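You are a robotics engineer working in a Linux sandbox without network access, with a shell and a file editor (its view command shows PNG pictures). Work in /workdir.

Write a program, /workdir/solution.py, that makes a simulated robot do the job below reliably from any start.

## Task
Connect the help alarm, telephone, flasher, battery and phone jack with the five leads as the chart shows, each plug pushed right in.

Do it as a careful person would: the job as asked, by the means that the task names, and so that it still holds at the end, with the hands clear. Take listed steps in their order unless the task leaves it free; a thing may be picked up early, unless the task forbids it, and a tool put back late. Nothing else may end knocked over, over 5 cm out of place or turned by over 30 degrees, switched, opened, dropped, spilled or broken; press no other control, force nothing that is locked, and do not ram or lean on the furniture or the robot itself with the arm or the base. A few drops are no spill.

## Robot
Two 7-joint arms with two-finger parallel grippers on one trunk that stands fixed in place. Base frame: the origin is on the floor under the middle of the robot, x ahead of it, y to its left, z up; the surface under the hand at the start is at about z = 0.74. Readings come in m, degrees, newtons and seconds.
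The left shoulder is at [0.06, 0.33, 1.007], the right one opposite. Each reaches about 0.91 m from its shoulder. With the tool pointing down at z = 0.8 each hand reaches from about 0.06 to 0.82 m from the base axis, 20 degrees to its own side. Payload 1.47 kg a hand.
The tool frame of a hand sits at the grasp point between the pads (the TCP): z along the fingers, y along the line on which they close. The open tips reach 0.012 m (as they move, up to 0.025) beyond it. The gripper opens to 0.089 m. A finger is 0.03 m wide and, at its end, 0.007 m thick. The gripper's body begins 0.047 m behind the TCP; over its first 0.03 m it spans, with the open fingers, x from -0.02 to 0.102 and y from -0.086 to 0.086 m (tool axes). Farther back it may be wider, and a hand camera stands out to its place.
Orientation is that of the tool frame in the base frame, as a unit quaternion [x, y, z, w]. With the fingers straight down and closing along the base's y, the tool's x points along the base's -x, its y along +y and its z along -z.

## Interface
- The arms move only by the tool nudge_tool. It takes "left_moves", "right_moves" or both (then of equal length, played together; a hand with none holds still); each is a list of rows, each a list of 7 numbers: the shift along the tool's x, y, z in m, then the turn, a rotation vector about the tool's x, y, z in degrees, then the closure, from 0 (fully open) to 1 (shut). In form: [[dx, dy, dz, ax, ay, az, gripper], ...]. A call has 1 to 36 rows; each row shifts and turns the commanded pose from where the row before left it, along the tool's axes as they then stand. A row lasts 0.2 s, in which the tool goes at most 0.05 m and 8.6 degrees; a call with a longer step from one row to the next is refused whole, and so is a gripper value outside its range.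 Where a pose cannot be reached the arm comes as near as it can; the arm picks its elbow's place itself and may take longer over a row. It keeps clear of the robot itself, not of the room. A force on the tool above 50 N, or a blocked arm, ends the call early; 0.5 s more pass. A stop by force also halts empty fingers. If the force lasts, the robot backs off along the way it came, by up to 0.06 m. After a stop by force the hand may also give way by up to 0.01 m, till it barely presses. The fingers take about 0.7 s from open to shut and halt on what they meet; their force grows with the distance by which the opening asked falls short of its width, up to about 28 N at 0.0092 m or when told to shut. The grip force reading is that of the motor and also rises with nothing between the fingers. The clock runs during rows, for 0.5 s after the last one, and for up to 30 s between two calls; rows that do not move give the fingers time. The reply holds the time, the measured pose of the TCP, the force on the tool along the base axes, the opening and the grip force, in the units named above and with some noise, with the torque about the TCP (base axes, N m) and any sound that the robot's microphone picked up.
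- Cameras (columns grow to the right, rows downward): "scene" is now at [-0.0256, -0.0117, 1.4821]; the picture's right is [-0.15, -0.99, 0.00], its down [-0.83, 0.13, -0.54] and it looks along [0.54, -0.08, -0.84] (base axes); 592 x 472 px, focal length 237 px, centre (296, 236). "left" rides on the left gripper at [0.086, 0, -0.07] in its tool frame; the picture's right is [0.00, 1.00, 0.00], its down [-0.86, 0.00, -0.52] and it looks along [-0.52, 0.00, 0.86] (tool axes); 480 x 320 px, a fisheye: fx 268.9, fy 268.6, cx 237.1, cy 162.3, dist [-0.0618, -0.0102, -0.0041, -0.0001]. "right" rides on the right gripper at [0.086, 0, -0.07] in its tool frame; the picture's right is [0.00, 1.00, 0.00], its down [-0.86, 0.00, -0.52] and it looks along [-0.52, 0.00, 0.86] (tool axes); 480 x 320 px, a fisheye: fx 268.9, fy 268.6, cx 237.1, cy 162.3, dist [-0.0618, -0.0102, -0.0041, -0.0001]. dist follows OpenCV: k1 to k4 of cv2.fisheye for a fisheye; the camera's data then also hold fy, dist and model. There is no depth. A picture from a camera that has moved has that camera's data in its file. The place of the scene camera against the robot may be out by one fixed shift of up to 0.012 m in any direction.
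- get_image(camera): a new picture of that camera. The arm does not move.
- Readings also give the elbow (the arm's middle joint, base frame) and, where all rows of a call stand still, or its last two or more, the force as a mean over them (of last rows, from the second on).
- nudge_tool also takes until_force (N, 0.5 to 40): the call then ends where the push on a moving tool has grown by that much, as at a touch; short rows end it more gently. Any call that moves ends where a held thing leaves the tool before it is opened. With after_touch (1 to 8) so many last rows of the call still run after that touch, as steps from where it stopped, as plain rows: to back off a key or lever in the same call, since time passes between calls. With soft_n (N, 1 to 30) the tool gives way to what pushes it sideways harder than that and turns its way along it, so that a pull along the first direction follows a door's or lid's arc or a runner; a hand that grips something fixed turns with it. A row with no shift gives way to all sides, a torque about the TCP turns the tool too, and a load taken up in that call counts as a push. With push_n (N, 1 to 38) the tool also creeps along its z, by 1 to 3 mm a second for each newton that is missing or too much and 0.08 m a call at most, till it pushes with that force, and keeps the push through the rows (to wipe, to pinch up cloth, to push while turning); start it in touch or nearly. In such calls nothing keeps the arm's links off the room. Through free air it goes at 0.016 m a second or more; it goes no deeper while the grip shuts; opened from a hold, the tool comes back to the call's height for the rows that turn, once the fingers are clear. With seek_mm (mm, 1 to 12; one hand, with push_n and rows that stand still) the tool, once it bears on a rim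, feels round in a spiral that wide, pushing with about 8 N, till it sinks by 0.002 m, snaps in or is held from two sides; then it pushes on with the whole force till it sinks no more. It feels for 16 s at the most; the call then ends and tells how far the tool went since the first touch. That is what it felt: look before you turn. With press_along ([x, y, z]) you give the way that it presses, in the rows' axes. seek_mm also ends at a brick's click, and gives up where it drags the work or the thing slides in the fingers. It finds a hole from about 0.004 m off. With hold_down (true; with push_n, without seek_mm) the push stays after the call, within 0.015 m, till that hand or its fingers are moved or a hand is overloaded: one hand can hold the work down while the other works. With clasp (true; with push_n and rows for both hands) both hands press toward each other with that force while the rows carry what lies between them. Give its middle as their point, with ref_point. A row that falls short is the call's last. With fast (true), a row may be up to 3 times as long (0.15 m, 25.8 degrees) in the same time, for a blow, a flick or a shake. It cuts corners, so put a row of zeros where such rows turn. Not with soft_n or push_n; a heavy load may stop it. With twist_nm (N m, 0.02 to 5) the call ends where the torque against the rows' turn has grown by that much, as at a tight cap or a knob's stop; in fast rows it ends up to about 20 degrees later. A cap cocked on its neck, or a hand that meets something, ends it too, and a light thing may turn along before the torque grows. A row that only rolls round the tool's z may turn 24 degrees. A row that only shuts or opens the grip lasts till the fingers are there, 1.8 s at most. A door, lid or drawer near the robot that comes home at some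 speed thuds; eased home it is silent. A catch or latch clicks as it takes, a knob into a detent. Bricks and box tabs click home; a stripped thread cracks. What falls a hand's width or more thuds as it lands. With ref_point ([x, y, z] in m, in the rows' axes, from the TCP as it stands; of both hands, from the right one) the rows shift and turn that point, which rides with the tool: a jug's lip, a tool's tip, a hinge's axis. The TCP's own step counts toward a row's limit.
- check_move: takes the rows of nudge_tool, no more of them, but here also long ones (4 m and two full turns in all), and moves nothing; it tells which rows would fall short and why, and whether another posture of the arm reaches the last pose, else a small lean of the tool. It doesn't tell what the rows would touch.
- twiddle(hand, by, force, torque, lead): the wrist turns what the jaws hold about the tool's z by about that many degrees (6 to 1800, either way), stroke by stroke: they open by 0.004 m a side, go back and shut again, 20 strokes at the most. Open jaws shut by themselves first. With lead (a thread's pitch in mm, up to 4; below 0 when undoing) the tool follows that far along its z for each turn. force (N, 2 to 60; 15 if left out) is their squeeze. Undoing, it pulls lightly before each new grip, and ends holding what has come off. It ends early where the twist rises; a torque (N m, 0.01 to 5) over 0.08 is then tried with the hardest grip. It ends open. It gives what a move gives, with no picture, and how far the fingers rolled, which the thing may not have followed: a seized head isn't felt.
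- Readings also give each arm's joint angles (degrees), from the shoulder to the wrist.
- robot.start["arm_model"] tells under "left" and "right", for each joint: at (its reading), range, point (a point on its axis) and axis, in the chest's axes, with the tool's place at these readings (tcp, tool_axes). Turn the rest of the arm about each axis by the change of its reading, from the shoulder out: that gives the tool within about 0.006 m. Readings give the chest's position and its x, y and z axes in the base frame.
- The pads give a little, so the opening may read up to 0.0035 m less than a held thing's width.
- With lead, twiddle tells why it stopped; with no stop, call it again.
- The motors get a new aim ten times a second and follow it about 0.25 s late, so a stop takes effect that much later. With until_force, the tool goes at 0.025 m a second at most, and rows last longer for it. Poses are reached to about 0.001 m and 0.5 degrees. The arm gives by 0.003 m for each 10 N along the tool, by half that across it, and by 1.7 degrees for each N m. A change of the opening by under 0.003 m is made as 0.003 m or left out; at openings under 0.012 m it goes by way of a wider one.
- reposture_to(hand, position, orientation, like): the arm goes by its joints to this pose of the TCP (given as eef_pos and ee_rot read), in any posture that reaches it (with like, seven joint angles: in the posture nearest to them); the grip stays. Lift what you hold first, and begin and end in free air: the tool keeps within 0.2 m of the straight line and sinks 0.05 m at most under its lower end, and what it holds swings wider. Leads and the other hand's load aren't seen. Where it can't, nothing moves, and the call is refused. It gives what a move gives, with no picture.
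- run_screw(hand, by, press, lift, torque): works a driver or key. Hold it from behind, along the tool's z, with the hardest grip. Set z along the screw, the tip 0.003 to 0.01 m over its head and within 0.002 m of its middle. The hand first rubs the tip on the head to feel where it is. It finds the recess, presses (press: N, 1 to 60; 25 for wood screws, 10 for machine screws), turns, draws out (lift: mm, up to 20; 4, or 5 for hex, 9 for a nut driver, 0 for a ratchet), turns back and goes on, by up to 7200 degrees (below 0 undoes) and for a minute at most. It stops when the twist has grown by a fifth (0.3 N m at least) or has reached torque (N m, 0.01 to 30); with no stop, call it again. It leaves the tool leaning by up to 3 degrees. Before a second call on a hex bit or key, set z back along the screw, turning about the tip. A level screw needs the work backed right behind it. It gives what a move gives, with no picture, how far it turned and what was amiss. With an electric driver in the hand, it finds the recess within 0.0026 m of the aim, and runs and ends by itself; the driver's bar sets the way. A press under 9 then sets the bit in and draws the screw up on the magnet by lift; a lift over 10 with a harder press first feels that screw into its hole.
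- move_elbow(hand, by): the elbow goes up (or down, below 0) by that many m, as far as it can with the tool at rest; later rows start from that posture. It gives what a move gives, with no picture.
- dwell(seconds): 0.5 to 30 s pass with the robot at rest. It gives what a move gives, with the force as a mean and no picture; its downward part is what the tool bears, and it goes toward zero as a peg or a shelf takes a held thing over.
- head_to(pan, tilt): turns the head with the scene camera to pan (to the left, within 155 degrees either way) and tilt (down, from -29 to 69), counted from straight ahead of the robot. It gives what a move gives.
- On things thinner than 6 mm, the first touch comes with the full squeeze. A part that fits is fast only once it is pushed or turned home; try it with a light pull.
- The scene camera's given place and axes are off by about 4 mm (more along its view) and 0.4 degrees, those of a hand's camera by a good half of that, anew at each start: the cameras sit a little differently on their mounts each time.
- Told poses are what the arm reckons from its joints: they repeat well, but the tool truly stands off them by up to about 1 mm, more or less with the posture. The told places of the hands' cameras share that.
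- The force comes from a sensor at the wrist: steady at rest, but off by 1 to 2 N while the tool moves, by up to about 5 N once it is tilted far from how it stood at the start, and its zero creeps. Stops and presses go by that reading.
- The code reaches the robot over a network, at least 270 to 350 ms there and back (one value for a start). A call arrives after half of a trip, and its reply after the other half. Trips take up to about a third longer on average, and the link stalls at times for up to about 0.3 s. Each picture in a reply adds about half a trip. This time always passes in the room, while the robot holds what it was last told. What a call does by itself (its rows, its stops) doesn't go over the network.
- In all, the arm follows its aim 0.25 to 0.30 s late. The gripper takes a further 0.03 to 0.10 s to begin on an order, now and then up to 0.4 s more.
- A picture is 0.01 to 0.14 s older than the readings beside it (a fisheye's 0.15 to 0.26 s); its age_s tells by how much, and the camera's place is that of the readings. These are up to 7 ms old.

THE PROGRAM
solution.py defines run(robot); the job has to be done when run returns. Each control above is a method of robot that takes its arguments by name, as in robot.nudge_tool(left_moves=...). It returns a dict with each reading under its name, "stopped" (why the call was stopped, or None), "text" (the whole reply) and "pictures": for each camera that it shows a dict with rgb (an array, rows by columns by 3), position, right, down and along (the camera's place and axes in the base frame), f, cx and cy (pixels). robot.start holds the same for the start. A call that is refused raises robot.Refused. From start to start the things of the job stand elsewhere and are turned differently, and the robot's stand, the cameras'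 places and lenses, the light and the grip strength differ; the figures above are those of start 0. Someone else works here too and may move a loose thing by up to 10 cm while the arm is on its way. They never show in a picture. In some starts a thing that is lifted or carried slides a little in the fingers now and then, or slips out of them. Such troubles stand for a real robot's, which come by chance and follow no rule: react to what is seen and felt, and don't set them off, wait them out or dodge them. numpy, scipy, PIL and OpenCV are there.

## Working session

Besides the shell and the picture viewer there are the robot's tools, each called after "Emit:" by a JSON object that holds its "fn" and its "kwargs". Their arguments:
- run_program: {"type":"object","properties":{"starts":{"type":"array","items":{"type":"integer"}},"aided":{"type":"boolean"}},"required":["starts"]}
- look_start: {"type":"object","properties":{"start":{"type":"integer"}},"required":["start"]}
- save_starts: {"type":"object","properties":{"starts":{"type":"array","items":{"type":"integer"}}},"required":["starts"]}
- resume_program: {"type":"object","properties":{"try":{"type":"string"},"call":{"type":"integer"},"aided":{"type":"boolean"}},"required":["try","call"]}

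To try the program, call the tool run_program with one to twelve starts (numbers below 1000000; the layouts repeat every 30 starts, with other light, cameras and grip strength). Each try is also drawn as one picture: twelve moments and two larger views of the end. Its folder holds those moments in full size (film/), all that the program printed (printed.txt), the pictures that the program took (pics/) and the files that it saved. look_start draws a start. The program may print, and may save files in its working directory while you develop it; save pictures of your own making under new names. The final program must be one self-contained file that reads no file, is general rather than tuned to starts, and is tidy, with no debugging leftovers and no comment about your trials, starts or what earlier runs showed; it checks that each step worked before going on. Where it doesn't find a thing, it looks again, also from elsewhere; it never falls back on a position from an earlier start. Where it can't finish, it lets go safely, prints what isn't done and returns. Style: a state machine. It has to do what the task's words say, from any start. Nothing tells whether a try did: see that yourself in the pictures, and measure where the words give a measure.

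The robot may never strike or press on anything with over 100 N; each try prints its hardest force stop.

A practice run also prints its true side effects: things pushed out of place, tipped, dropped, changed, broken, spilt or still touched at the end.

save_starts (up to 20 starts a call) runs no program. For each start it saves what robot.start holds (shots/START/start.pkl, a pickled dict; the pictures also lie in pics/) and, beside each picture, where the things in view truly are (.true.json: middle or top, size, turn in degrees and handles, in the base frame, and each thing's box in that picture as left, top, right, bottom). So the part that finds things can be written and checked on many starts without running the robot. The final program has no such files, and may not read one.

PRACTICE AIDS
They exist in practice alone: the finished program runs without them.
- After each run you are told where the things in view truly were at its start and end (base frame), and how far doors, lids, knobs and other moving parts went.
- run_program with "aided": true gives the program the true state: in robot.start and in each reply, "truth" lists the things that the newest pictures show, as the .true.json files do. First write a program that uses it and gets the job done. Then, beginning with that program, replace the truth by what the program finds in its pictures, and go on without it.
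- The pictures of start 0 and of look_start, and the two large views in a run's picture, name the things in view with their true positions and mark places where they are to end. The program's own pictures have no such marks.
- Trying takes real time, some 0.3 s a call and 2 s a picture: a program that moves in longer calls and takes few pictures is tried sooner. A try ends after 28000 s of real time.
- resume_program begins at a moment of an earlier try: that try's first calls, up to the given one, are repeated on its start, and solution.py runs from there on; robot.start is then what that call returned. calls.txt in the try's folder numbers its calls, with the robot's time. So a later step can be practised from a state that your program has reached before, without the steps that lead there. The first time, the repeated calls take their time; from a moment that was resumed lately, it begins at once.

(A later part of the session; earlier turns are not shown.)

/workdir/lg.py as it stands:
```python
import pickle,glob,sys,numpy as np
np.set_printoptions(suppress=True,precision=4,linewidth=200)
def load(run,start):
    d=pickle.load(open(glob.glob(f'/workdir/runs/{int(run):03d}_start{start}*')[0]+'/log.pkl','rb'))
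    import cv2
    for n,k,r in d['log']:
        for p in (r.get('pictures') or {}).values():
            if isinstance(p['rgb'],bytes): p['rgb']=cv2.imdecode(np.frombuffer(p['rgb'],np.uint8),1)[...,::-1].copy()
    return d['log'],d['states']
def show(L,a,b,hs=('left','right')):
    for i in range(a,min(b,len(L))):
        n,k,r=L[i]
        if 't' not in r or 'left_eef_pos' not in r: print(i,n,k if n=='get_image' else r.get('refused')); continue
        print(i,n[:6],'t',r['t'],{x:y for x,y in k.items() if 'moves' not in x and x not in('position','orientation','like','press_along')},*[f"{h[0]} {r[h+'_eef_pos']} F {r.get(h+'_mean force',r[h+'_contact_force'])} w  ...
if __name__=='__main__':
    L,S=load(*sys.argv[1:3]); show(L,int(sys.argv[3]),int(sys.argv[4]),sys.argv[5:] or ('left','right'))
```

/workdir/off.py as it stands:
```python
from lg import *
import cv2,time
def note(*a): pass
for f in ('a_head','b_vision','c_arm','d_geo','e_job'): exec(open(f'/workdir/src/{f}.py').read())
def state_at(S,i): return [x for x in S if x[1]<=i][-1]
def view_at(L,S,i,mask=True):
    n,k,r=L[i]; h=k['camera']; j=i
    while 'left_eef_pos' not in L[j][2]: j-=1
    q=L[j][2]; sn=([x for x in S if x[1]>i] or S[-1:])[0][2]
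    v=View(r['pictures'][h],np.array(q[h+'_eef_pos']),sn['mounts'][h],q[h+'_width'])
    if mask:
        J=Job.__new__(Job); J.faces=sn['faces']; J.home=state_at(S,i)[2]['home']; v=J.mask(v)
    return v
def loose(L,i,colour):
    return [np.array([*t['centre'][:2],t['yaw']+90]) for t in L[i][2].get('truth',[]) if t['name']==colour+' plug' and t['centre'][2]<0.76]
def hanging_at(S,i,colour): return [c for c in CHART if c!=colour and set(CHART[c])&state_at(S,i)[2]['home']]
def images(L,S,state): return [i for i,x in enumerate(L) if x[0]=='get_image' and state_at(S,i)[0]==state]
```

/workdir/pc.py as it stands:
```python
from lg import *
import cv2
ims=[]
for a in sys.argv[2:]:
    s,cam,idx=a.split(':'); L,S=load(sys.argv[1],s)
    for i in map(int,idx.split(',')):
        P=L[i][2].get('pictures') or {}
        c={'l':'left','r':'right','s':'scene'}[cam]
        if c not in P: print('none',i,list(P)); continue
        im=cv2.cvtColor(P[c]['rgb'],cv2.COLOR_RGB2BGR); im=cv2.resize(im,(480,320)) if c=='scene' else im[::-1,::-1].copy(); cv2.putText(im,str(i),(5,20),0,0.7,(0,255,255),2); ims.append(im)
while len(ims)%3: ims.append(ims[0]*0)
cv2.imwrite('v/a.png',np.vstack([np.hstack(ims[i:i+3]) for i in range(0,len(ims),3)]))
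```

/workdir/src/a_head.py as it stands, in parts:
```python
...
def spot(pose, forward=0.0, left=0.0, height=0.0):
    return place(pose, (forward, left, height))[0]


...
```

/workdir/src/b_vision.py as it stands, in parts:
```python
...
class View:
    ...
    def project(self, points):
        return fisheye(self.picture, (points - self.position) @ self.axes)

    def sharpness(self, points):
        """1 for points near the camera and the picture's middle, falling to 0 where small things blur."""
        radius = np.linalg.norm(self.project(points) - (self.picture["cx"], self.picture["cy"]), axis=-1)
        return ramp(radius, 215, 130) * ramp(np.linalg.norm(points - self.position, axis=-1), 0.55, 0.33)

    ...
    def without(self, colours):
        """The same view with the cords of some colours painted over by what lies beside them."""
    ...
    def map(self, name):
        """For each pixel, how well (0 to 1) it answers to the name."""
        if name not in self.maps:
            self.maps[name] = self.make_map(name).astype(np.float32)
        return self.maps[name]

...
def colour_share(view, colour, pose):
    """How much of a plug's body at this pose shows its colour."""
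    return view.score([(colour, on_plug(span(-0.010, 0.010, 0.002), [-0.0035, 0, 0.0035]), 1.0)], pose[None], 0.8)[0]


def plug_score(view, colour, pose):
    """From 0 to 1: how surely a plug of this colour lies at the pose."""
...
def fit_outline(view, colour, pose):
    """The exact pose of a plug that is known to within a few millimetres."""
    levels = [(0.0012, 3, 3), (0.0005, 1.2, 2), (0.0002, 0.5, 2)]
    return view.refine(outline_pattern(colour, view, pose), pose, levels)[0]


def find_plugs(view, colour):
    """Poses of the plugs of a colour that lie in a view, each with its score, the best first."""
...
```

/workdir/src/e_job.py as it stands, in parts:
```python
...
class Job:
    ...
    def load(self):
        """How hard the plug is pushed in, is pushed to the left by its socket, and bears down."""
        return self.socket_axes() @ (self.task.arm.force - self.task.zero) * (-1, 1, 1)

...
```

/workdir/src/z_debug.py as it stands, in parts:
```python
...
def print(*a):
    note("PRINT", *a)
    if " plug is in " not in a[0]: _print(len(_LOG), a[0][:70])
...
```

Emit:
{"fn": "run_program", "kwargs": {"starts": [151,140,143,127,130,148,132,154,158,120,133,134]}}

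```text
start 151: the program ran to its end; ended at 1337 s after 564 calls; force stops 0; side effects: none; picture: runs/028_start151/film.png
truly, at the start (base frame, m): grey lead middle [0.355, 0.109, 0.743]; grey plug middle [0.462, 0.187, 0.746], turned -76.0 degrees; grey plug middle [0.486, 0.09, 0.746], turned -76.0 degrees; blue lead middle [0.255, 0.284, 0.742]; blue plug middle [0.37, 0.348, 0.746], turned -83.0 degrees; blue plug middle [0.382, 0.249, 0.746], turned -83.0 degrees; yellow lead middle [0.377, -0.396, 0.743]; yellow plug middle [0.468, -0.3, 0.746], turned -66.0 degrees; yellow plug middle [0.509, -0.391, 0.746], turned -66.0 degrees; red lead middle [0.371, -0.042, 0.743]; red plug middle [0.47, 0.043, 0.746], turned -72.0 degrees; red plug middle [0.501, -0.052, 0.746], turned -72.0 degrees; black lead middle [0.39, -0.217, 0.743]; black plug middle [0.502, -0.15, 0.746], turned -82.0 degrees; black plug middle [0.517, -0.249, 0.746], turned -82.0 degrees; help alarm unit middle [0.615, 0.029, 0.785], turned -85.0 degrees
truly, at the end (base frame, m): grey lead middle [0.412, 0.231, 0.758]; grey plug middle [0.494, 0.385, 0.776], turned -81.0 degrees; grey plug middle [0.531, 0.1, 0.776], turned -85.0 degrees; blue lead middle [0.408, 0.113, 0.756]; blue plug middle [0.513, 0.219, 0.776], turned -77.0 degrees; blue plug middle [0.536, 0.048, 0.776], turned -85.0 degrees; yellow lead middle [0.474, -0.162, 0.758]; yellow plug middle [0.541, -0.004, 0.776], turned -84.0 degrees; yellow plug middle [0.597, -0.299, 0.776], turned -82.0 degrees; red lead middle [0.44, -0.103, 0.765]; red plug middle [0.544, -0.056, 0.776], turned -85.0 degrees; red plug middle [0.566, -0.151, 0.776], turned -80.0 degrees; black lead middle [0.474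, -0.299, 0.754]; black plug middle [0.577, -0.207, 0.776], turned -78.0 degrees; black plug middle [0.602, -0.355, 0.775], turned -82.0 degrees; big button telephone middle [0.597, 0.238, 0.795], turned -77.0 degrees
129 LAND: something lies beside the yellow plug
306 CARRY: the right hand did not get where it was sent (stopped in row 3 
335 CARRY: the left hand did not get where it was sent (stopped in row 7 (
home 10 calls 565 real 3585

start 140: the program ran to its end; ended at 1749 s after 677 calls; force stops 0; side effects: none; picture: runs/028_start140/film.png
truly, at the start (base frame, m): grey lead middle [0.355, 0.119, 0.743]; grey plug middle [0.475, 0.177, 0.746], turned -87.0 degrees; grey plug middle [0.481, 0.076, 0.746], turned -88.0 degrees; blue lead middle [0.266, 0.195, 0.743]; blue plug middle [0.39, 0.259, 0.746], turned -83.0 degrees; blue plug middle [0.386, 0.147, 0.747], turned -85.0 degrees; yellow lead middle [0.357, -0.266, 0.743]; yellow plug middle [0.49, -0.274, 0.746], turned -114.0 degrees; yellow plug middle [0.448, -0.364, 0.746], turned -113.0 degrees; red lead middle [0.362, -0.06, 0.743]; red plug middle [0.457, 0.03, 0.746], turned -69.0 degrees; red plug middle [0.492, -0.064, 0.746], turned -69.0 degrees; black lead middle [0.333, -0.23, 0.744]; black plug middle [0.405, -0.131, 0.746], turned -57.0 degrees; black plug middle [0.464, -0.2, 0.747], turned -65.0 degrees; big button telephone middle [0.613, 0.234, 0.795], turned -84.0 degrees
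truly, at the end (base frame, m): grey lead middle [0.421, 0.211, 0.756]; grey plug middle [0.51, 0.368, 0.776], turned -83.0 degrees; grey plug middle [0.527, 0.081, 0.776], turned -78.0 degrees; blue lead middle [0.418, 0.12, 0.756]; blue plug middle [0.527, 0.224, 0.776], turned -83.0 degrees; blue plug middle [0.538, 0.03, 0.776], turned -78.0 degrees; yellow lead middle [0.471, -0.185, 0.759]; yellow plug middle [0.551, -0.021, 0.776], turned -76.0 degrees; yellow plug middle [0.587, -0.319, 0.776], turned -84.0 degrees; red lead middle [0.445, -0.141, 0.756]; red plug middle [0.56, -0.072, 0.776], turned -77.0 degrees; red plug middle [0.564, -0.169, 0.776], turned -82.0 degrees; black lead middle [0.466, -0.317, 0.757]; black plug middle [0.572, -0.224, 0.776], turned -82.0 degrees; black plug middle [0.591, -0.375, 0.776], turned -84.0 degrees; big button telephone middle [0.613, 0.234, 0.795], turned -84.0 degrees
129 PICK: the fingers do not hold the black plug alone (0.0000 m)
524 CHOOSE: no way is seen for the grey plug
home 10 calls 678 real 4571

start 143: the program ran to its end; ended at 1399 s after 590 calls; force stops 0; side effects: none; picture: runs/028_start143/film.png
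truly, at the start (base frame, m): grey lead middle [0.317, 0.114, 0.744]; grey plug middle [0.438, 0.17, 0.746], turned -87.0 degrees; grey plug middle [0.442, 0.07, 0.746], turned -88.0 degrees; blue lead middle [0.319, 0.289, 0.743]; blue plug middle [0.445, 0.33, 0.746], turned -94.0 degrees; blue plug middle [0.438, 0.23, 0.746], turned -94.0 degrees; yellow lead middle [0.344, -0.444, 0.743]; yellow plug middle [0.418, -0.334, 0.746], turned -56.0 degrees; yellow plug middle [0.474, -0.416, 0.746], turned -56.0 degrees; red lead middle [0.346, 0.036, 0.743]; red plug middle [0.456, 0.106, 0.746], turned -80.0 degrees; red plug middle [0.474, 0.008, 0.746], turned -80.0 degrees; black lead middle [0.268, -0.143, 0.743]; black plug middle [0.397, -0.125, 0.746], turned -104.0 degrees; black plug middle [0.372, -0.222, 0.746], turned -104.0 degrees; backup power pack middle [0.586, -0.233, 0.784], turned -87.0 degrees
truly, at the end (base frame, m): grey lead middle [0.463, 0.154, 0.767]; grey plug middle [0.539, 0.329, 0.776], turned -94.0 degrees; grey plug middle [0.52, 0.047, 0.776], turned -93.0 degrees; blue lead middle [0.41, 0.094, 0.757]; blue plug middle [0.538, 0.171, 0.776], turned -91.0 degrees; blue plug middle [0.517, -0.004, 0.776], turned -94.0 degrees; yellow lead middle [0.407, -0.202, 0.757]; yellow plug middle [0.513, -0.056, 0.776], turned -93.0 degrees; yellow plug middle [0.493, -0.361, 0.776], turned -95.0 degrees; red lead middle [0.434, -0.083, 0.761]; red plug middle [0.508, -0.107, 0.776], turned -95.0 degrees; red plug middle [0.491, -0.209, 0.776], turned -88.0 degrees; black lead middle [0.373, -0.342, 0.755]; black plug middle [0.494, -0.266, 0.776], turned -87.0 degrees; black plug middle [0.487, -0.417, 0.776], turned -94.0 degrees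; backup power pack middle [0.586, -0.233, 0.784], turned -87.0 degrees
home 10 calls 591 real 3820

start 127: the program ran to its end; ended at 1157 s after 509 calls; force stops 0; side effects: none; picture: runs/028_start127/film.png
truly, at the start (base frame, m): grey lead middle [0.452, 0.106, 0.744]; grey plug middle [0.553, 0.19, 0.746], turned -72.0 degrees; grey plug middle [0.584, 0.095, 0.746], turned -73.0 degrees; blue lead middle [0.443, 0.352, 0.743]; blue plug middle [0.575, 0.353, 0.746], turned -112.0 degrees; blue plug middle [0.538, 0.26, 0.746], turned -112.0 degrees; yellow lead middle [0.406, -0.158, 0.745]; yellow plug middle [0.537, -0.148, 0.746], turned -107.0 degrees; yellow plug middle [0.511, -0.242, 0.746], turned -106.0 degrees; red lead middle [0.444, 0.036, 0.743]; red plug middle [0.574, 0.04, 0.747], turned -111.0 degrees; red plug middle [0.54, -0.054, 0.746], turned -111.0 degrees; black lead middle [0.392, -0.165, 0.743]; black plug middle [0.504, -0.104, 0.747], turned -83.0 degrees; black plug middle [0.52, -0.196, 0.746], turned -81.0 degrees; backup power pack middle [0.71, -0.195, 0.784], turned -94.0 degrees
truly, at the end (base frame, m): grey lead middle [0.6, 0.196, 0.767]; grey plug middle [0.686, 0.37, 0.776], turned -94.0 degrees; grey plug middle [0.653, 0.09, 0.776], turned -92.0 degrees; blue lead middle [0.549, 0.131, 0.757]; blue plug middle [0.682, 0.211, 0.776], turned -80.0 degrees; blue plug middle [0.651, 0.039, 0.776], turned -93.0 degrees; yellow lead middle [0.544, -0.16, 0.756]; yellow plug middle [0.649, -0.014, 0.776], turned -92.0 degrees; yellow plug middle [0.631, -0.319, 0.776], turned -95.0 degrees; red lead middle [0.564, -0.035, 0.76]; red plug middle [0.644, -0.064, 0.776], turned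 -95.0 degrees; red plug middle [0.619, -0.16, 0.776], turned -95.0 degrees; black lead middle [0.503, -0.294, 0.757]; black plug middle [0.615, -0.217, 0.776], turned -93.0 degrees; black plug middle [0.624, -0.375, 0.776], turned -95.0 degrees; backup power pack middle [0.71, -0.195, 0.784], turned -94.0 degrees
159 LAND: something lies beside the yellow plug
home 10 calls 510 real 3108

start 130: the program ran to its end; ended at 929 s after 421 calls; force stops 0; side effects: none; picture: runs/028_start130/film.png
truly, at the start (base frame, m): grey lead middle [0.373, 0.23, 0.743]; grey plug middle [0.504, 0.231, 0.746], turned -113.0 degrees; grey plug middle [0.469, 0.137, 0.746], turned -112.0 degrees; blue lead middle [0.361, 0.349, 0.744]; blue plug middle [0.475, 0.426, 0.746], turned -71.0 degrees; blue plug middle [0.486, 0.321, 0.746], turned -78.0 degrees; yellow lead middle [0.451, -0.302, 0.743]; yellow plug middle [0.584, -0.296, 0.746], turned -110.0 degrees; yellow plug middle [0.55, -0.39, 0.746], turned -110.0 degrees; red lead middle [0.444, 0.023, 0.743]; red plug middle [0.554, 0.093, 0.746], turned -80.0 degrees; red plug middle [0.571, -0.006, 0.746], turned -80.0 degrees; black lead middle [0.435, -0.153, 0.743]; black plug middle [0.556, -0.102, 0.746], turned -90.0 degrees; black plug middle [0.556, -0.202, 0.746], turned -90.0 degrees; big button telephone middle [0.66, 0.276, 0.795], turned -81.0 degrees
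truly, at the end (base frame, m): grey lead middle [0.491, 0.254, 0.76]; grey plug middle [0.569, 0.408, 0.776], turned -84.0 degrees; grey plug middle [0.617, 0.132, 0.776], turned -83.0 degrees; blue lead middle [0.484, 0.155, 0.756]; blue plug middle [0.574, 0.262, 0.776], turned -81.0 degrees; blue plug middle [0.624, 0.081, 0.776], turned -84.0 degrees; yellow lead middle [0.539, -0.137, 0.76]; yellow plug middle [0.631, 0.029, 0.776], turned -82.0 degrees; yellow plug middle [0.637, -0.281, 0.776], turned -85.0 degrees; red lead middle [0.515, -0.078, 0.755]; red plug middle [0.635, -0.023, 0.776], turned -83.0 degrees; red plug middle [0.633, -0.118, 0.776], turned -92.0 degrees; black lead middle [0.533, -0.224, 0.759]; black plug middle [0.63, -0.174, 0.776], turned -92.0 degrees; black plug middle [0.64, -0.336, 0.776], turned -85.0 degrees; big button telephone middle [0.66, 0.276, 0.795], turned -81.0 degrees
home 10 calls 422 real 2586

start 148: the program ran to its end; ended at 1737 s after 700 calls; force stops 0; side effects: none; picture: runs/028_start148/film.png
truly, at the start (base frame, m): grey lead middle [0.452, 0.128, 0.743]; grey plug middle [0.567, 0.196, 0.746], turned -81.0 degrees; grey plug middle [0.579, 0.095, 0.747], turned -76.0 degrees; blue lead middle [0.436, 0.25, 0.743]; blue plug middle [0.527, 0.345, 0.746], turned -65.0 degrees; blue plug middle [0.57, 0.255, 0.746], turned -66.0 degrees; yellow lead middle [0.603, -0.281, 0.743]; yellow plug middle [0.735, -0.267, 0.746], turned -106.0 degrees; yellow plug middle [0.708, -0.363, 0.746], turned -106.0 degrees; red lead middle [0.504, 0.025, 0.743]; red plug middle [0.628, 0.071, 0.746], turned -93.0 degrees; red plug middle [0.622, -0.031, 0.746], turned -94.0 degrees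; black lead middle [0.508, -0.041, 0.744]; black plug middle [0.626, 0.015, 0.746], turned -87.0 degrees; black plug middle [0.632, -0.085, 0.746], turned -87.0 degrees; backup power pack middle [0.802, -0.124, 0.784], turned -77.0 degrees
truly, at the end (base frame, m): grey lead middle [0.584, 0.208, 0.765]; grey plug middle [0.605, 0.398, 0.776], turned -78.0 degrees; grey plug middle [0.679, 0.128, 0.776], turned -74.0 degrees; blue lead middle [0.552, 0.137, 0.756]; blue plug middle [0.635, 0.256, 0.776], turned -78.0 degrees; blue plug middle [0.692, 0.078, 0.776], turned -76.0 degrees; yellow lead middle [0.642, -0.115, 0.764]; yellow plug middle [0.706, 0.027, 0.776], turned -75.0 degrees; yellow plug middle [0.75, -0.279, 0.776], turned -78.0 degrees; red lead middle [0.622, -0.016, 0.761]; red plug middle [0.717, -0.023, 0.776], turned -77.0 degrees; red plug middle [0.705, -0.118, 0.776], turned -77.0 degrees; black lead middle [0.625, -0.279, 0.756]; black plug middle [0.718, -0.173, 0.776], turned -76.0 degrees; black plug middle [0.76, -0.334, 0.776], turned -78.0 degrees; backup power pack middle [0.802, -0.124, 0.784], turned -77.0 degrees
38 LAND: the left hand did not get where it was sent (stopped in row 7 (l
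96 LAND: something lies beside the yellow plug
111 LAND: something lies beside the yellow plug
377 CARRY: the left hand did not get where it was sent (stopped in row 3 (
452 CARRY: the left hand did not get where it was sent (stopped in row 3 (
483 CARRY: the right hand did not get where it was sent (stopped in row 3 
512 CARRY: the left hand did not get where it was sent (stopped in row 2 (
home 10 calls 701 real 5157

start 132: the program ran to its end; ended at 1469 s after 555 calls; force stops 0; side effects: none; picture: runs/028_start132/film.png
truly, at the start (base frame, m): grey lead middle [0.502, 0.165, 0.744]; grey plug middle [0.633, 0.183, 0.746], turned -104.0 degrees; grey plug middle [0.608, 0.086, 0.746], turned -104.0 degrees; blue lead middle [0.533, 0.346, 0.743]; blue plug middle [0.66, 0.384, 0.746], turned -95.0 degrees; blue plug middle [0.651, 0.285, 0.746], turned -95.0 degrees; yellow lead middle [0.359, -0.214, 0.743]; yellow plug middle [0.486, -0.174, 0.747], turned -92.0 degrees; yellow plug middle [0.476, -0.272, 0.746], turned -95.0 degrees; red lead middle [0.505, 0.088, 0.743]; red plug middle [0.626, 0.136, 0.746], turned -91.0 degrees; red plug middle [0.625, 0.036, 0.746], turned -91.0 degrees; black lead middle [0.46, -0.178, 0.743]; black plug middle [0.564, -0.099, 0.746], turned -76.0 degrees; black plug middle [0.589, -0.196, 0.746], turned -76.0 degrees; backup power pack middle [0.731, -0.218, 0.784], turned -98.0 degrees
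truly, at the end (base frame, m): grey lead middle [0.659, 0.184, 0.772]; grey plug middle [0.768, 0.344, 0.776], turned -103.0 degrees; grey plug middle [0.697, 0.071, 0.776], turned -104.0 degrees; blue lead middle [0.589, 0.144, 0.756]; blue plug middle [0.718, 0.206, 0.776], turned -96.0 degrees; blue plug middle [0.684, 0.022, 0.776], turned -105.0 degrees; yellow lead middle [0.54, -0.164, 0.755]; yellow plug middle [0.671, -0.029, 0.776], turned -104.0 degrees; yellow plug middle [0.594, -0.325, 0.776], turned -105.0 degrees; red lead middle [0.594, -0.042, 0.763]; red plug middle [0.656, -0.078, 0.776], turned -106.0 degrees; red plug middle [0.643, -0.177, 0.776], turned -99.0 degrees; black lead middle [0.524, -0.235, 0.759]; black plug middle [0.635, -0.232, 0.776], turned -99.0 degrees; black plug middle [0.578, -0.378, 0.776], turned -105.0 degrees; big button telephone middle [0.804, 0.196, 0.795], turned -97.0 degrees
home 10 calls 556 real 4002

start 154: the program ran to its end; ended at 1258 s after 523 calls; force stops 0; side effects: none; picture: runs/028_start154/film.png
truly, at the start (base frame, m): grey lead middle [0.41, 0.15, 0.743]; grey plug middle [0.543, 0.199, 0.746], turned -86.0 degrees; grey plug middle [0.521, 0.103, 0.746], turned -86.0 degrees; blue lead middle [0.446, 0.37, 0.743]; blue plug middle [0.578, 0.372, 0.746], turned -111.0 degrees; blue plug middle [0.542, 0.279, 0.746], turned -112.0 degrees; yellow lead middle [0.367, -0.174, 0.743]; yellow plug middle [0.495, -0.165, 0.746], turned -108.0 degrees; yellow plug middle [0.472, -0.261, 0.746], turned -112.0 degrees; red lead middle [0.416, 0.018, 0.743]; red plug middle [0.541, 0.043, 0.746], turned -100.0 degrees; red plug middle [0.528, -0.054, 0.746], turned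 -101.0 degrees; black lead middle [0.337, -0.061, 0.741]; black plug middle [0.461, 0.011, 0.746], turned -77.0 degrees; black plug middle [0.449, -0.094, 0.747], turned -77.0 degrees; backup power pack middle [0.713, -0.196, 0.784], turned -95.0 degrees
truly, at the end (base frame, m): grey lead middle [0.566, 0.236, 0.756]; grey plug middle [0.673, 0.37, 0.776], turned -98.0 degrees; grey plug middle [0.66, 0.084, 0.776], turned -97.0 degrees; blue lead middle [0.535, 0.124, 0.757]; blue plug middle [0.652, 0.214, 0.776], turned -81.0 degrees; blue plug middle [0.653, 0.032, 0.776], turned -97.0 degrees; yellow lead middle [0.523, -0.165, 0.76]; yellow plug middle [0.648, -0.02, 0.776], turned -96.0 degrees; yellow plug middle [0.589, -0.317, 0.776], turned -97.0 degrees; red lead middle [0.513, -0.103, 0.754]; red plug middle [0.639, -0.071, 0.776], turned -97.0 degrees; red plug middle [0.622, -0.16, 0.776], turned -95.0 degrees; black lead middle [0.508, -0.235, 0.758]; black plug middle [0.617, -0.216, 0.776], turned -95.0 degrees; black plug middle [0.58, -0.372, 0.776], turned -98.0 degrees; big button telephone middle [0.737, 0.228, 0.795], turned -81.0 degrees
96 PICK: the black plug does not lie right in the fingers
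263 PICK: the yellow plug is not between the fingers
home 10 calls 524 real 3368

start 158: the program ran to its end; ended at 1968 s after 829 calls; force stops 0; side effects: none; picture: runs/028_start158/film.png
truly, at the start (base frame, m): grey lead middle [0.365, 0.136, 0.743]; grey plug middle [0.473, 0.213, 0.746], turned -77.0 degrees; grey plug middle [0.496, 0.115, 0.746], turned -77.0 degrees; blue lead middle [0.291, 0.328, 0.743]; blue plug middle [0.422, 0.344, 0.746], turned -105.0 degrees; blue plug middle [0.396, 0.247, 0.746], turned -105.0 degrees; yellow lead middle [0.44, -0.256, 0.743]; yellow plug middle [0.572, -0.242, 0.746], turned -106.0 degrees; yellow plug middle [0.544, -0.338, 0.746], turned -106.0 degrees; red lead middle [0.425, -0.022, 0.743]; red plug middle [0.532, 0.053, 0.746], turned -78.0 degrees; red plug middle [0.553, -0.045, 0.746], turned -78.0 degrees; black lead middle [0.372, -0.178, 0.744]; black plug middle [0.481, -0.105, 0.746], turned -79.0 degrees; black plug middle [0.5, -0.203, 0.747], turned -80.0 degrees; help alarm unit middle [0.658, 0.061, 0.785], turned -79.0 degrees
truly, at the end (base frame, m): grey lead middle [0.438, 0.238, 0.757]; grey plug middle [0.513, 0.391, 0.776], turned -79.0 degrees; grey plug middle [0.568, 0.122, 0.776], turned -80.0 degrees; blue lead middle [0.454, 0.14, 0.756]; blue plug middle [0.558, 0.253, 0.776], turned -79.0 degrees; blue plug middle [0.578, 0.072, 0.776], turned -79.0 degrees; yellow lead middle [0.517, -0.152, 0.762]; yellow plug middle [0.589, 0.02, 0.776], turned -78.0 degrees; yellow plug middle [0.633, -0.29, 0.776], turned -81.0 degrees; red lead middle [0.482, -0.098, 0.757]; red plug middle [0.597, -0.031, 0.776], turned -79.0 degrees; red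 plug middle [0.603, -0.133, 0.776], turned -80.0 degrees; black lead middle [0.475, -0.297, 0.75]; black plug middle [0.479, -0.124, 0.747], turned -24.0 degrees; black plug middle [0.64, -0.346, 0.776], turned -80.0 degrees; backup power pack middle [0.7, -0.144, 0.784], turned -80.0 degrees
414 HOVER: the black plug is no longer where it was seen
436 HOVER: the black plug is no longer where it was seen
464 LAND: something lies beside the blue plug
487 HOVER: the black plug is no longer where it was seen
595 HOVER: the black plug is no longer where it was seen
609 HOVER: the black plug is no longer where it was seen
623 HOVER: the black plug is no longer where it was seen
637 HOVER: the black plug is no longer where it was seen
651 HOVER: the black plug is no longer where it was seen
665 HOVER: the black plug is no longer where it was seen
678 HOVER: the black plug is no longer where it was seen
691 HOVER: the black plug is no longer where it was seen
713 HOVER: the black plug is no longer where it was seen
727 HOVER: the black plug is no longer where it was seen
749 HOVER: the black plug is no longer where it was seen
763 HOVER: the black plug is no longer where it was seen
777 HOVER: the black plug is no longer where it was seen
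794 CHOOSE: no way is seen for the black plug
807 HOVER: the black plug is no longer where it was seen
821 HOVER: the black plug is no longer where it was seen
830 not done: the black lead is not in 5 V of the battery
home 9 calls 830 real 4324

start 120: the program ran to its end; ended at 1317 s after 541 calls; force stops 0; side effects: none; picture: runs/028_start120/film.png
truly, at the start (base frame, m): grey lead middle [0.36, 0.093, 0.744]; grey plug middle [0.466, 0.172, 0.746], turned -75.0 degrees; grey plug middle [0.491, 0.075, 0.746], turned -75.0 degrees; blue lead middle [0.322, 0.147, 0.743]; blue plug middle [0.436, 0.214, 0.746], turned -82.0 degrees; blue plug middle [0.45, 0.115, 0.746], turned -82.0 degrees; yellow lead middle [0.4, -0.333, 0.743]; yellow plug middle [0.532, -0.319, 0.746], turned -106.0 degrees; yellow plug middle [0.504, -0.415, 0.746], turned -106.0 degrees; red lead middle [0.404, -0.056, 0.743]; red plug middle [0.508, 0.024, 0.746], turned -76.0 degrees; red plug middle [0.532, -0.074, 0.746], turned -72.0 degrees; black lead middle [0.379, -0.169, 0.744]; black plug middle [0.438, -0.053, 0.746], turned -52.0 degrees; black plug middle [0.506, -0.131, 0.746], turned -51.0 degrees; backup power pack middle [0.679, -0.208, 0.784], turned -84.0 degrees
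truly, at the end (base frame, m): grey lead middle [0.446, 0.181, 0.756]; grey plug middle [0.534, 0.336, 0.776], turned -83.0 degrees; grey plug middle [0.556, 0.045, 0.776], turned -83.0 degrees; blue lead middle [0.44, 0.07, 0.757]; blue plug middle [0.549, 0.179, 0.776], turned -78.0 degrees; blue plug middle [0.563, -0.006, 0.776], turned -83.0 degrees; yellow lead middle [0.489, -0.219, 0.761]; yellow plug middle [0.57, -0.058, 0.776], turned -82.0 degrees; yellow plug middle [0.608, -0.351, 0.776], turned -84.0 degrees; red lead middle [0.461, -0.168, 0.755]; red plug middle [0.575, -0.11, 0.776], turned -82.0 degrees; red plug middle [0.583, -0.19, 0.776], turned -83.0 degrees; black lead middle [0.484, -0.336, 0.756]; black plug middle [0.589, -0.246, 0.776], turned -83.0 degrees; black plug middle [0.611, -0.407, 0.776], turned -84.0 degrees; big button telephone middle [0.634, 0.197, 0.795], turned -78.0 degrees
home 10 calls 542 real 3323

start 133: the program ran to its end; ended at 1019 s after 455 calls; force stops 0; side effects: none; picture: runs/028_start133/film.png
truly, at the start (base frame, m): grey lead middle [0.485, 0.24, 0.744]; grey plug middle [0.616, 0.22, 0.746], turned -119.0 degrees; grey plug middle [0.564, 0.134, 0.746], turned -122.0 degrees; blue lead middle [0.43, 0.298, 0.742]; blue plug middle [0.538, 0.374, 0.746], turned -77.0 degrees; blue plug middle [0.56, 0.277, 0.747], turned -76.0 degrees; yellow lead middle [0.487, -0.296, 0.743]; yellow plug middle [0.604, -0.234, 0.746], turned -85.0 degrees; yellow plug middle [0.614, -0.334, 0.746], turned -85.0 degrees; red lead middle [0.496, 0.078, 0.743]; red plug middle [0.627, 0.079, 0.746], turned -113.0 degrees; red plug middle [0.589, -0.013, 0.746], turned -113.0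 degrees; black lead middle [0.382, -0.006, 0.738]; black plug middle [0.5, 0.048, 0.747], turned -87.0 degrees; black plug middle [0.505, -0.052, 0.746], turned -89.0 degrees
truly, at the end (base frame, m): grey lead middle [0.603, 0.251, 0.759]; grey plug middle [0.717, 0.394, 0.776], turned -95.0 degrees; grey plug middle [0.69, 0.116, 0.776], turned -97.0 degrees; blue lead middle [0.587, 0.199, 0.759]; blue plug middle [0.702, 0.254, 0.776], turned -99.0 degrees; blue plug middle [0.684, 0.065, 0.776], turned -98.0 degrees; yellow lead middle [0.572, -0.134, 0.761]; yellow plug middle [0.679, 0.013, 0.776], turned -96.0 degrees; yellow plug middle [0.656, -0.296, 0.776], turned -95.0 degrees; red lead middle [0.557, -0.084, 0.755]; red plug middle [0.67, -0.039, 0.776], turned -97.0 degrees; red plug middle [0.68, -0.129, 0.776], turned -93.0 degrees; black lead middle [0.548, -0.251, 0.756]; black plug middle [0.677, -0.185, 0.776], turned -93.0 degrees; black plug middle [0.649, -0.351, 0.776], turned -96.0 degrees; big button telephone middle [0.787, 0.24, 0.795], turned -99.0 degrees
326 PICK: the blue plug does not lie right in the fingers
home 10 calls 456 real 2767

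start 134: the program ran to its end; ended at 1259 s after 543 calls; force stops 0; side effects: none; picture: runs/028_start134/film.png
truly, at the start (base frame, m): grey lead middle [0.309, 0.096, 0.743]; grey plug middle [0.435, 0.136, 0.746], turned -94.0 degrees; grey plug middle [0.427, 0.036, 0.746], turned -94.0 degrees; blue lead middle [0.337, 0.296, 0.743]; blue plug middle [0.453, 0.359, 0.746], turned -84.0 degrees; blue plug middle [0.464, 0.259, 0.746], turned -84.0 degrees; yellow lead middle [0.294, -0.361, 0.74]; yellow plug middle [0.415, -0.306, 0.746], turned -87.0 degrees; yellow plug middle [0.419, -0.404, 0.746], turned -87.0 degrees; red lead middle [0.406, -0.028, 0.743]; red plug middle [0.527, 0.033, 0.746], turned -91.0 degrees; red plug middle [0.525, -0.067, 0.746], turned -91.0 degrees; black lead middle [0.299, -0.18, 0.741]; black plug middle [0.417, -0.124, 0.746], turned -87.0 degrees; black plug middle [0.422, -0.223, 0.746], turned -87.0 degrees; backup power pack middle [0.673, -0.208, 0.784], turned -92.0 degrees
truly, at the end (base frame, m): grey lead middle [0.467, 0.206, 0.756]; grey plug middle [0.542, 0.353, 0.776], turned -87.0 degrees; grey plug middle [0.597, 0.08, 0.776], turned -93.0 degrees; blue lead middle [0.456, 0.103, 0.756]; blue plug middle [0.552, 0.199, 0.776], turned -84.0 degrees; blue plug middle [0.594, 0.027, 0.776], turned -93.0 degrees; yellow lead middle [0.494, -0.178, 0.758]; yellow plug middle [0.592, -0.025, 0.776], turned -92.0 degrees; yellow plug middle [0.58, -0.338, 0.776], turned -87.0 degrees; red lead middle [0.477, -0.165, 0.759]; red plug middle [0.587, -0.076, 0.776], turned -92.0 degrees; red plug middle [0.581, -0.176, 0.776], turned -92.0 degrees; black lead middle [0.464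, -0.305, 0.757]; black plug middle [0.579, -0.232, 0.776], turned -92.0 degrees; black plug middle [0.581, -0.394, 0.776], turned -87.0 degrees; big button telephone middle [0.638, 0.208, 0.795], turned -84.0 degrees
home 10 calls 544 real 3464
```

```bash
cd /workdir; python3 sbk.py 28 158 | cut -c1-260; python3 nt.py 28 158 585 625 x | grep -v "face" | cut -c1-260; python3 pc.py 28 158:r:601,602,604,605,608 158:l:601,602,604,605,608
```

```text
===== 158
116 yellow/hel r (0.586 -0.231 1)>(0.561 -0.150 12) [0 0 0 0 0 0 0 0 5 0 1 15 0] L0/0.9 G13.3 LAY
338 grey/pho r (0.470 0.211 12)>(0.470 0.211 -31) [0 0 0 0 0 0 0 0 0 0 0 0 0] L0/0.5 G15.0 LAY
409 black/bat r (0.414 0.070 -30)> *414 HOVER: the black plug is no longer
431 black/bat r (0.411 0.071 -31)> *436 HOVER: the black plug is no longer
453 blue/tel l (0.421 0.323 66)> [195 141 232 107 82 64 249 108 178 247 134 230 277] 457 blue/tel l (0.423 0.325 67)>(0.492 0.261 11) H[[00:18,25:24,20:91,72:187,36:230,88:215,60:231,48:245]] L0/9.4 *464 LAND: something lies beside the bl
482 black/bat r (0.414 0.070 -30)> *487 HOVER: the black plug is no longer
504 blue/tel l (0.426 0.320 64)> [324 327 327 305 289 282 328 286 289 305 279 204 187] 508 blue/tel l (0.428 0.322 65)>(0.489 0.280 11) H[[25:24,20:35,00:36,36:217,72:201,48:223,88:220,60:238]] L-25/0.2 G7.7 LAY
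590 black/bat r (0.532 0.092 9)>(0.555 -0.200 38) *595 HOVER: the black plug is no longer
604 black/bat r (0.418 0.192 58)> *609 HOVER: the black plug is no longer
618 black/bat r (0.400 0.168 67)> *623 HOVER: the black plug is no longer
632 black/bat r (0.400 0.168 67)> *637 HOVER: the black plug is no longer
646 black/bat r (0.399 0.166 69)> *651 HOVER: the black plug is no longer
660 black/bat r (0.419 0.193 57)> *665 HOVER: the black plug is no longer
674 black/bat r (0.478 -0.129 67)> *678 HOVER: the black plug is no longer
686 black/bat r (0.399 0.166 68)> *691 HOVER: the black plug is no longer
708 black/bat r (0.414 0.077 -48)> *713 HOVER: the black plug is no longer
722 black/bat r (0.400 0.167 64)> *727 HOVER: the black plug is no longer
744 black/bat r (0.416 0.076 -47)> *749 HOVER: the black plug is no longer
758 black/bat r (0.400 0.167 65)> *763 HOVER: the black plug is no longer
772 black/bat r (0.400 0.168 66)> *777 HOVER: the black plug is no longer
*794 CHOOSE: no way is seen for the bla
802 black/bat r (0.399 0.164 68)> *807 HOVER: the black plug is no longer
816 black/bat r (0.400 0.168 66)> *821 HOVER: the black plug is no longer
*830 not done: the black lead is not in
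  590 plugs [[[0.5322 0.092  9.2   ] 0.63 black]]
  590 order [[black bat 0.0293]]
HOVER call 590 t 1363 real 3251 black [battery 5 V] right [0.5322 0.092  9.2   ] [ 0.5554 -0.2004 38.34  ] [0 -0.0250 0.0035 0.0180] 1.75 [  -3.   64.   92.   75.  -65.   98. -115.]
  595 hover share 0.0000
  595 PRINT HOVER: the black plug is no longer where it was seen
RECOVER call 595 t 1379 real 3273
SURVEY call 595 t 1379 real 3273
  604 plugs [[[ 0.4179  0.1917 58.2   ] 0.63 black] [[ 0.3991  0.1653 66.7   ] 0.62 black]]
  604 order [[black bat 0.0429]]
HOVER call 604 t 1392 real 3296 black [battery 5 V] right [ 0.4179  0.1917 58.2   ] None [2 0.0000 0.0010 0.0310] 0.91 [  12.   63.   89.   72.  -65.   95. -153.]
  609 hover share 0.19
  609 PRINT HOVER: the black plug is no longer where it was seen
RECOVER call 609 t 1410 real 3320
SURVEY call 609 t 1410 real 3320
  618 plugs [[[ 0.4003  0.1677 67.4   ] 0.62 black]]
  618 order [[black bat 0.0416]]
HOVER call 618 t 1428 real 3352 black [battery 5 V] right [ 0.4003  0.1677 67.4   ] None [2 0.0000 0.0010 0.0310] 1.29 [   5.   66.   96.   82.  -68.   97. -158.]
  623 hover share 0.18
  623 PRINT HOVER: the black plug is no longer where it was seen
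RECOVER call 623 t 1446 real 3380
SURVEY call 623 t 1446 real 3380
none 601 []
none 604 []
none 605 []
none 601 []
none 602 ['right']
none 604 []
none 605 []
none 608 ['right']
```

View /workdir/v/a.png

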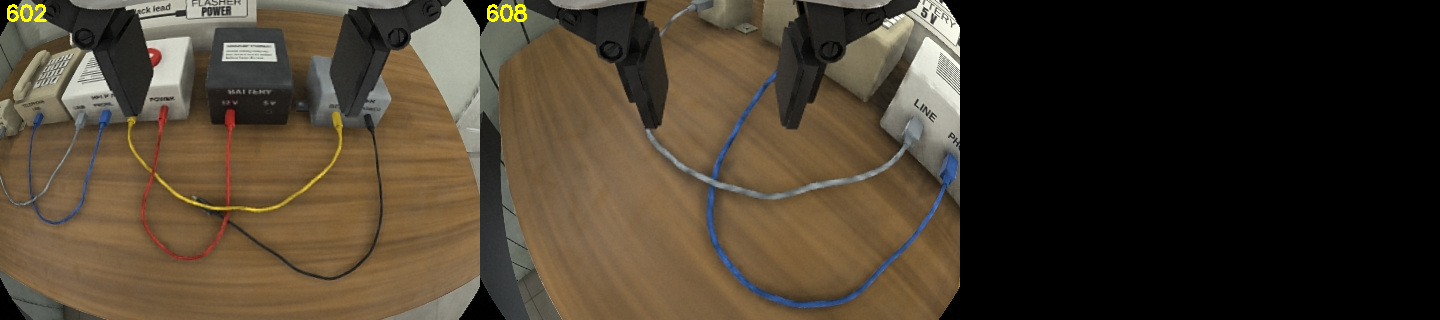

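```bash
cd /workdir; python3 nt.py 28 158 100 480 x | grep "plugs\|HOVER" | sed 's/\[[0-9. -]*\] [0-9.]* \[[-0-9. ]*\]$//' | cut -c1-330 | sed 's/  */ /g' | awk '/plugs/{n=split($0,a,"\\] \\[\\["); s=""; for(i=1;i<=n;i++) if(a[i]~/black/) s=s" | "a[i]; print $1,s; next}{print substr($0,1,110)}'; cat > ev23.py <<'EOF'
from off import *
L,S=load(28,158); true=np.array([0.479,-0.124,66.])
ims=[]
for i in list(range(395,409))+[677]+list(range(778,794)):
    if L[i][0]!='get_image': continue
    v=view_at(L,S,i); h=hanging_at(S,i,'black')
    if v.sharpness(spot(true))<=0: continue
    near=lambda F:[(p.round(3),round(float(s),2)) for p,s in F if np.linalg.norm(p[:2]-true[:2])<0.02]
    w=v.without(h); p=fit_outline(w,'black',true)
    print(i,L[i][1]['camera'][0],'sharp %.2f'%v.sharpness(spot(true)),near(find_plugs(v,'black')),near(find_plugs(w,'black')),'share %.2f %.2f'%(colour_share(v,'black',p),colour_share(w,'black',p)),'score %.2f'%plug_score(w,'black',p))
    if L[i][1]['camera']=='right' and len(ims)<3 or i==677:
        c=v.project(spot(true)).round().astype(int); cr=lambda a: cv2.resize(a[max(c[1]-45,0):c[1]+45,c[0]-45:c[0]+45][::-1,::-1],(330,330),interpolation=cv2.INTER_CUBIC)
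        g=lambda m: np.dstack([(255*m).astype('uint8')]*3)
        ims.append(np.vstack([cr(v.picture['rgb'][...,::-1]),cr(g(v.map('black'))),cr(g(w.map('black')))]))
cv2.imwrite('v/a.png',np.hstack(ims))
EOF
python3 ev23.py
```

```text
116  |  0.4854 -0.107 65.3 ] 0.98 black
HOVER call 116 t 252 real 635 yellow [help alarm BELL] right [ 0.5863 -0.2308 1. ] [ 0.5615 -0.1498 11.52 ] 
137  |  137 plugs [[[ 0.4801 -0.1237 67. ] 0.99 black
HOVER call 137 t 310 real 773 yellow [help alarm BELL] right [ 0.5679 -0.1534 20.8 ] None 
179 
187 
HOVER call 187 t 424 real 1080 red [battery 12 V] right [ 0.5554 -0.0457 13.1 ] None 
230 
238 
HOVER call 238 t 541 real 1389 red [help alarm POWER] left [ 0.5312 0.0531 30.5 ] None 
280 
288 
HOVER call 288 t 654 real 1685 blue [help alarm PHONE] right [ 0.3927 0.248 -14.5 ] None 
330 
338 
HOVER call 338 t 780 real 1999 grey [phone jack LINE] right [ 0.4698 0.2115 12.2 ] [ 0.4698 0.2115 -30.58 ] 
361 
369  |  0.3831 0.0912 -54.8 ] 0.65 black |  0.3381 0.638 -91.2 ] 0.63 black |  0.4461 0.0739 -16.9 ] 0.63 black]]
HOVER call 369 t 869 real 2185 grey [phone jack LINE] left [ 0.4756 0.2145 -8.5 ] None 
401 
409  |  0.4144 0.0697 -30. ] 0.66 black |  0.3474 0.6403 -99.4 ] 0.62 black]]
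HOVER call 409 t 970 real 2424 black [battery 5 V] right [ 0.4144 0.0697 -30. ] None 
 414 PRINT HOVER: the black plug is no longer where it was seen
423 
431  |  0.4109 0.0711 -30.8 ] 0.65 black]]
HOVER call 431 t 1014 real 2497 black [battery 5 V] right [ 0.4109 0.0711 -30.8 ] None 
 436 PRINT HOVER: the black plug is no longer where it was seen
445 
453 
HOVER call 453 t 1057 real 2570 blue [telephone LINE] left [ 0.4209 0.3229 66. ] None 
HOVER call 457 t 1068 real 2586 blue [telephone LINE] left [ 0.423 0.3246 67. ] [ 0.4923 0.2605 10.62 ] 
474 
396 r sharp 0.97 [(array([ 0.469, -0.134, 84.4  ]), 0.01)] [(array([ 0.478, -0.127, 67.3  ]), 0.47)] share 0.26 0.64 score 0.47
399 r sharp 0.86 [(array([ 0.468, -0.136, 84.4  ]), 0.0)] [(array([ 0.478, -0.129, 67.2  ]), 0.09)] share 0.17 0.47 score 0.00
400 l sharp 0.06 [(array([ 0.477, -0.122, 69.7  ]), 0.0)] [(array([ 0.467, -0.125, 89.8  ]), 0.01)] share 0.15 0.18 score 0.00
404 r sharp 0.70 [(array([ 0.468, -0.136, 82.9  ]), 0.1)] [(array([ 0.476, -0.133, 72.4  ]), 0.24)] share 0.28 0.56 score 0.19
407 r sharp 0.66 [] [] share 0.22 0.43 score 0.00
677 r sharp 1.00 [(array([ 0.479, -0.124, 66.2  ]), 0.02)] [(array([ 0.479, -0.125, 64.3  ]), 0.48)] share 0.38 0.75 score 0.54
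781 r sharp 0.97 [(array([ 0.469, -0.132, 84.4  ]), 0.02)] [(array([ 0.479, -0.126, 67.6  ]), 0.33)] share 0.23 0.58 score 0.33
784 r sharp 0.86 [(array([ 0.468, -0.136, 84.4  ]), 0.0)] [(array([ 0.479, -0.127, 64.8  ]), 0.14)] share 0.20 0.45 score 0.08
785 l sharp 0.05 [(array([ 0.476, -0.123, 71.6  ]), 0.0)] [(array([ 0.476, -0.123, 71.6  ]), 0.0)] share 0.23 0.23 score 0.00
789 r sharp 0.70 [(array([ 0.468, -0.131, 84.4  ]), 0.07)] [(array([ 0.474, -0.133, 77.5  ]), 0.13)] share 0.32 0.57 score 0.42
792 r sharp 0.66 [] [] share 0.15 0.18 score 0.00
```

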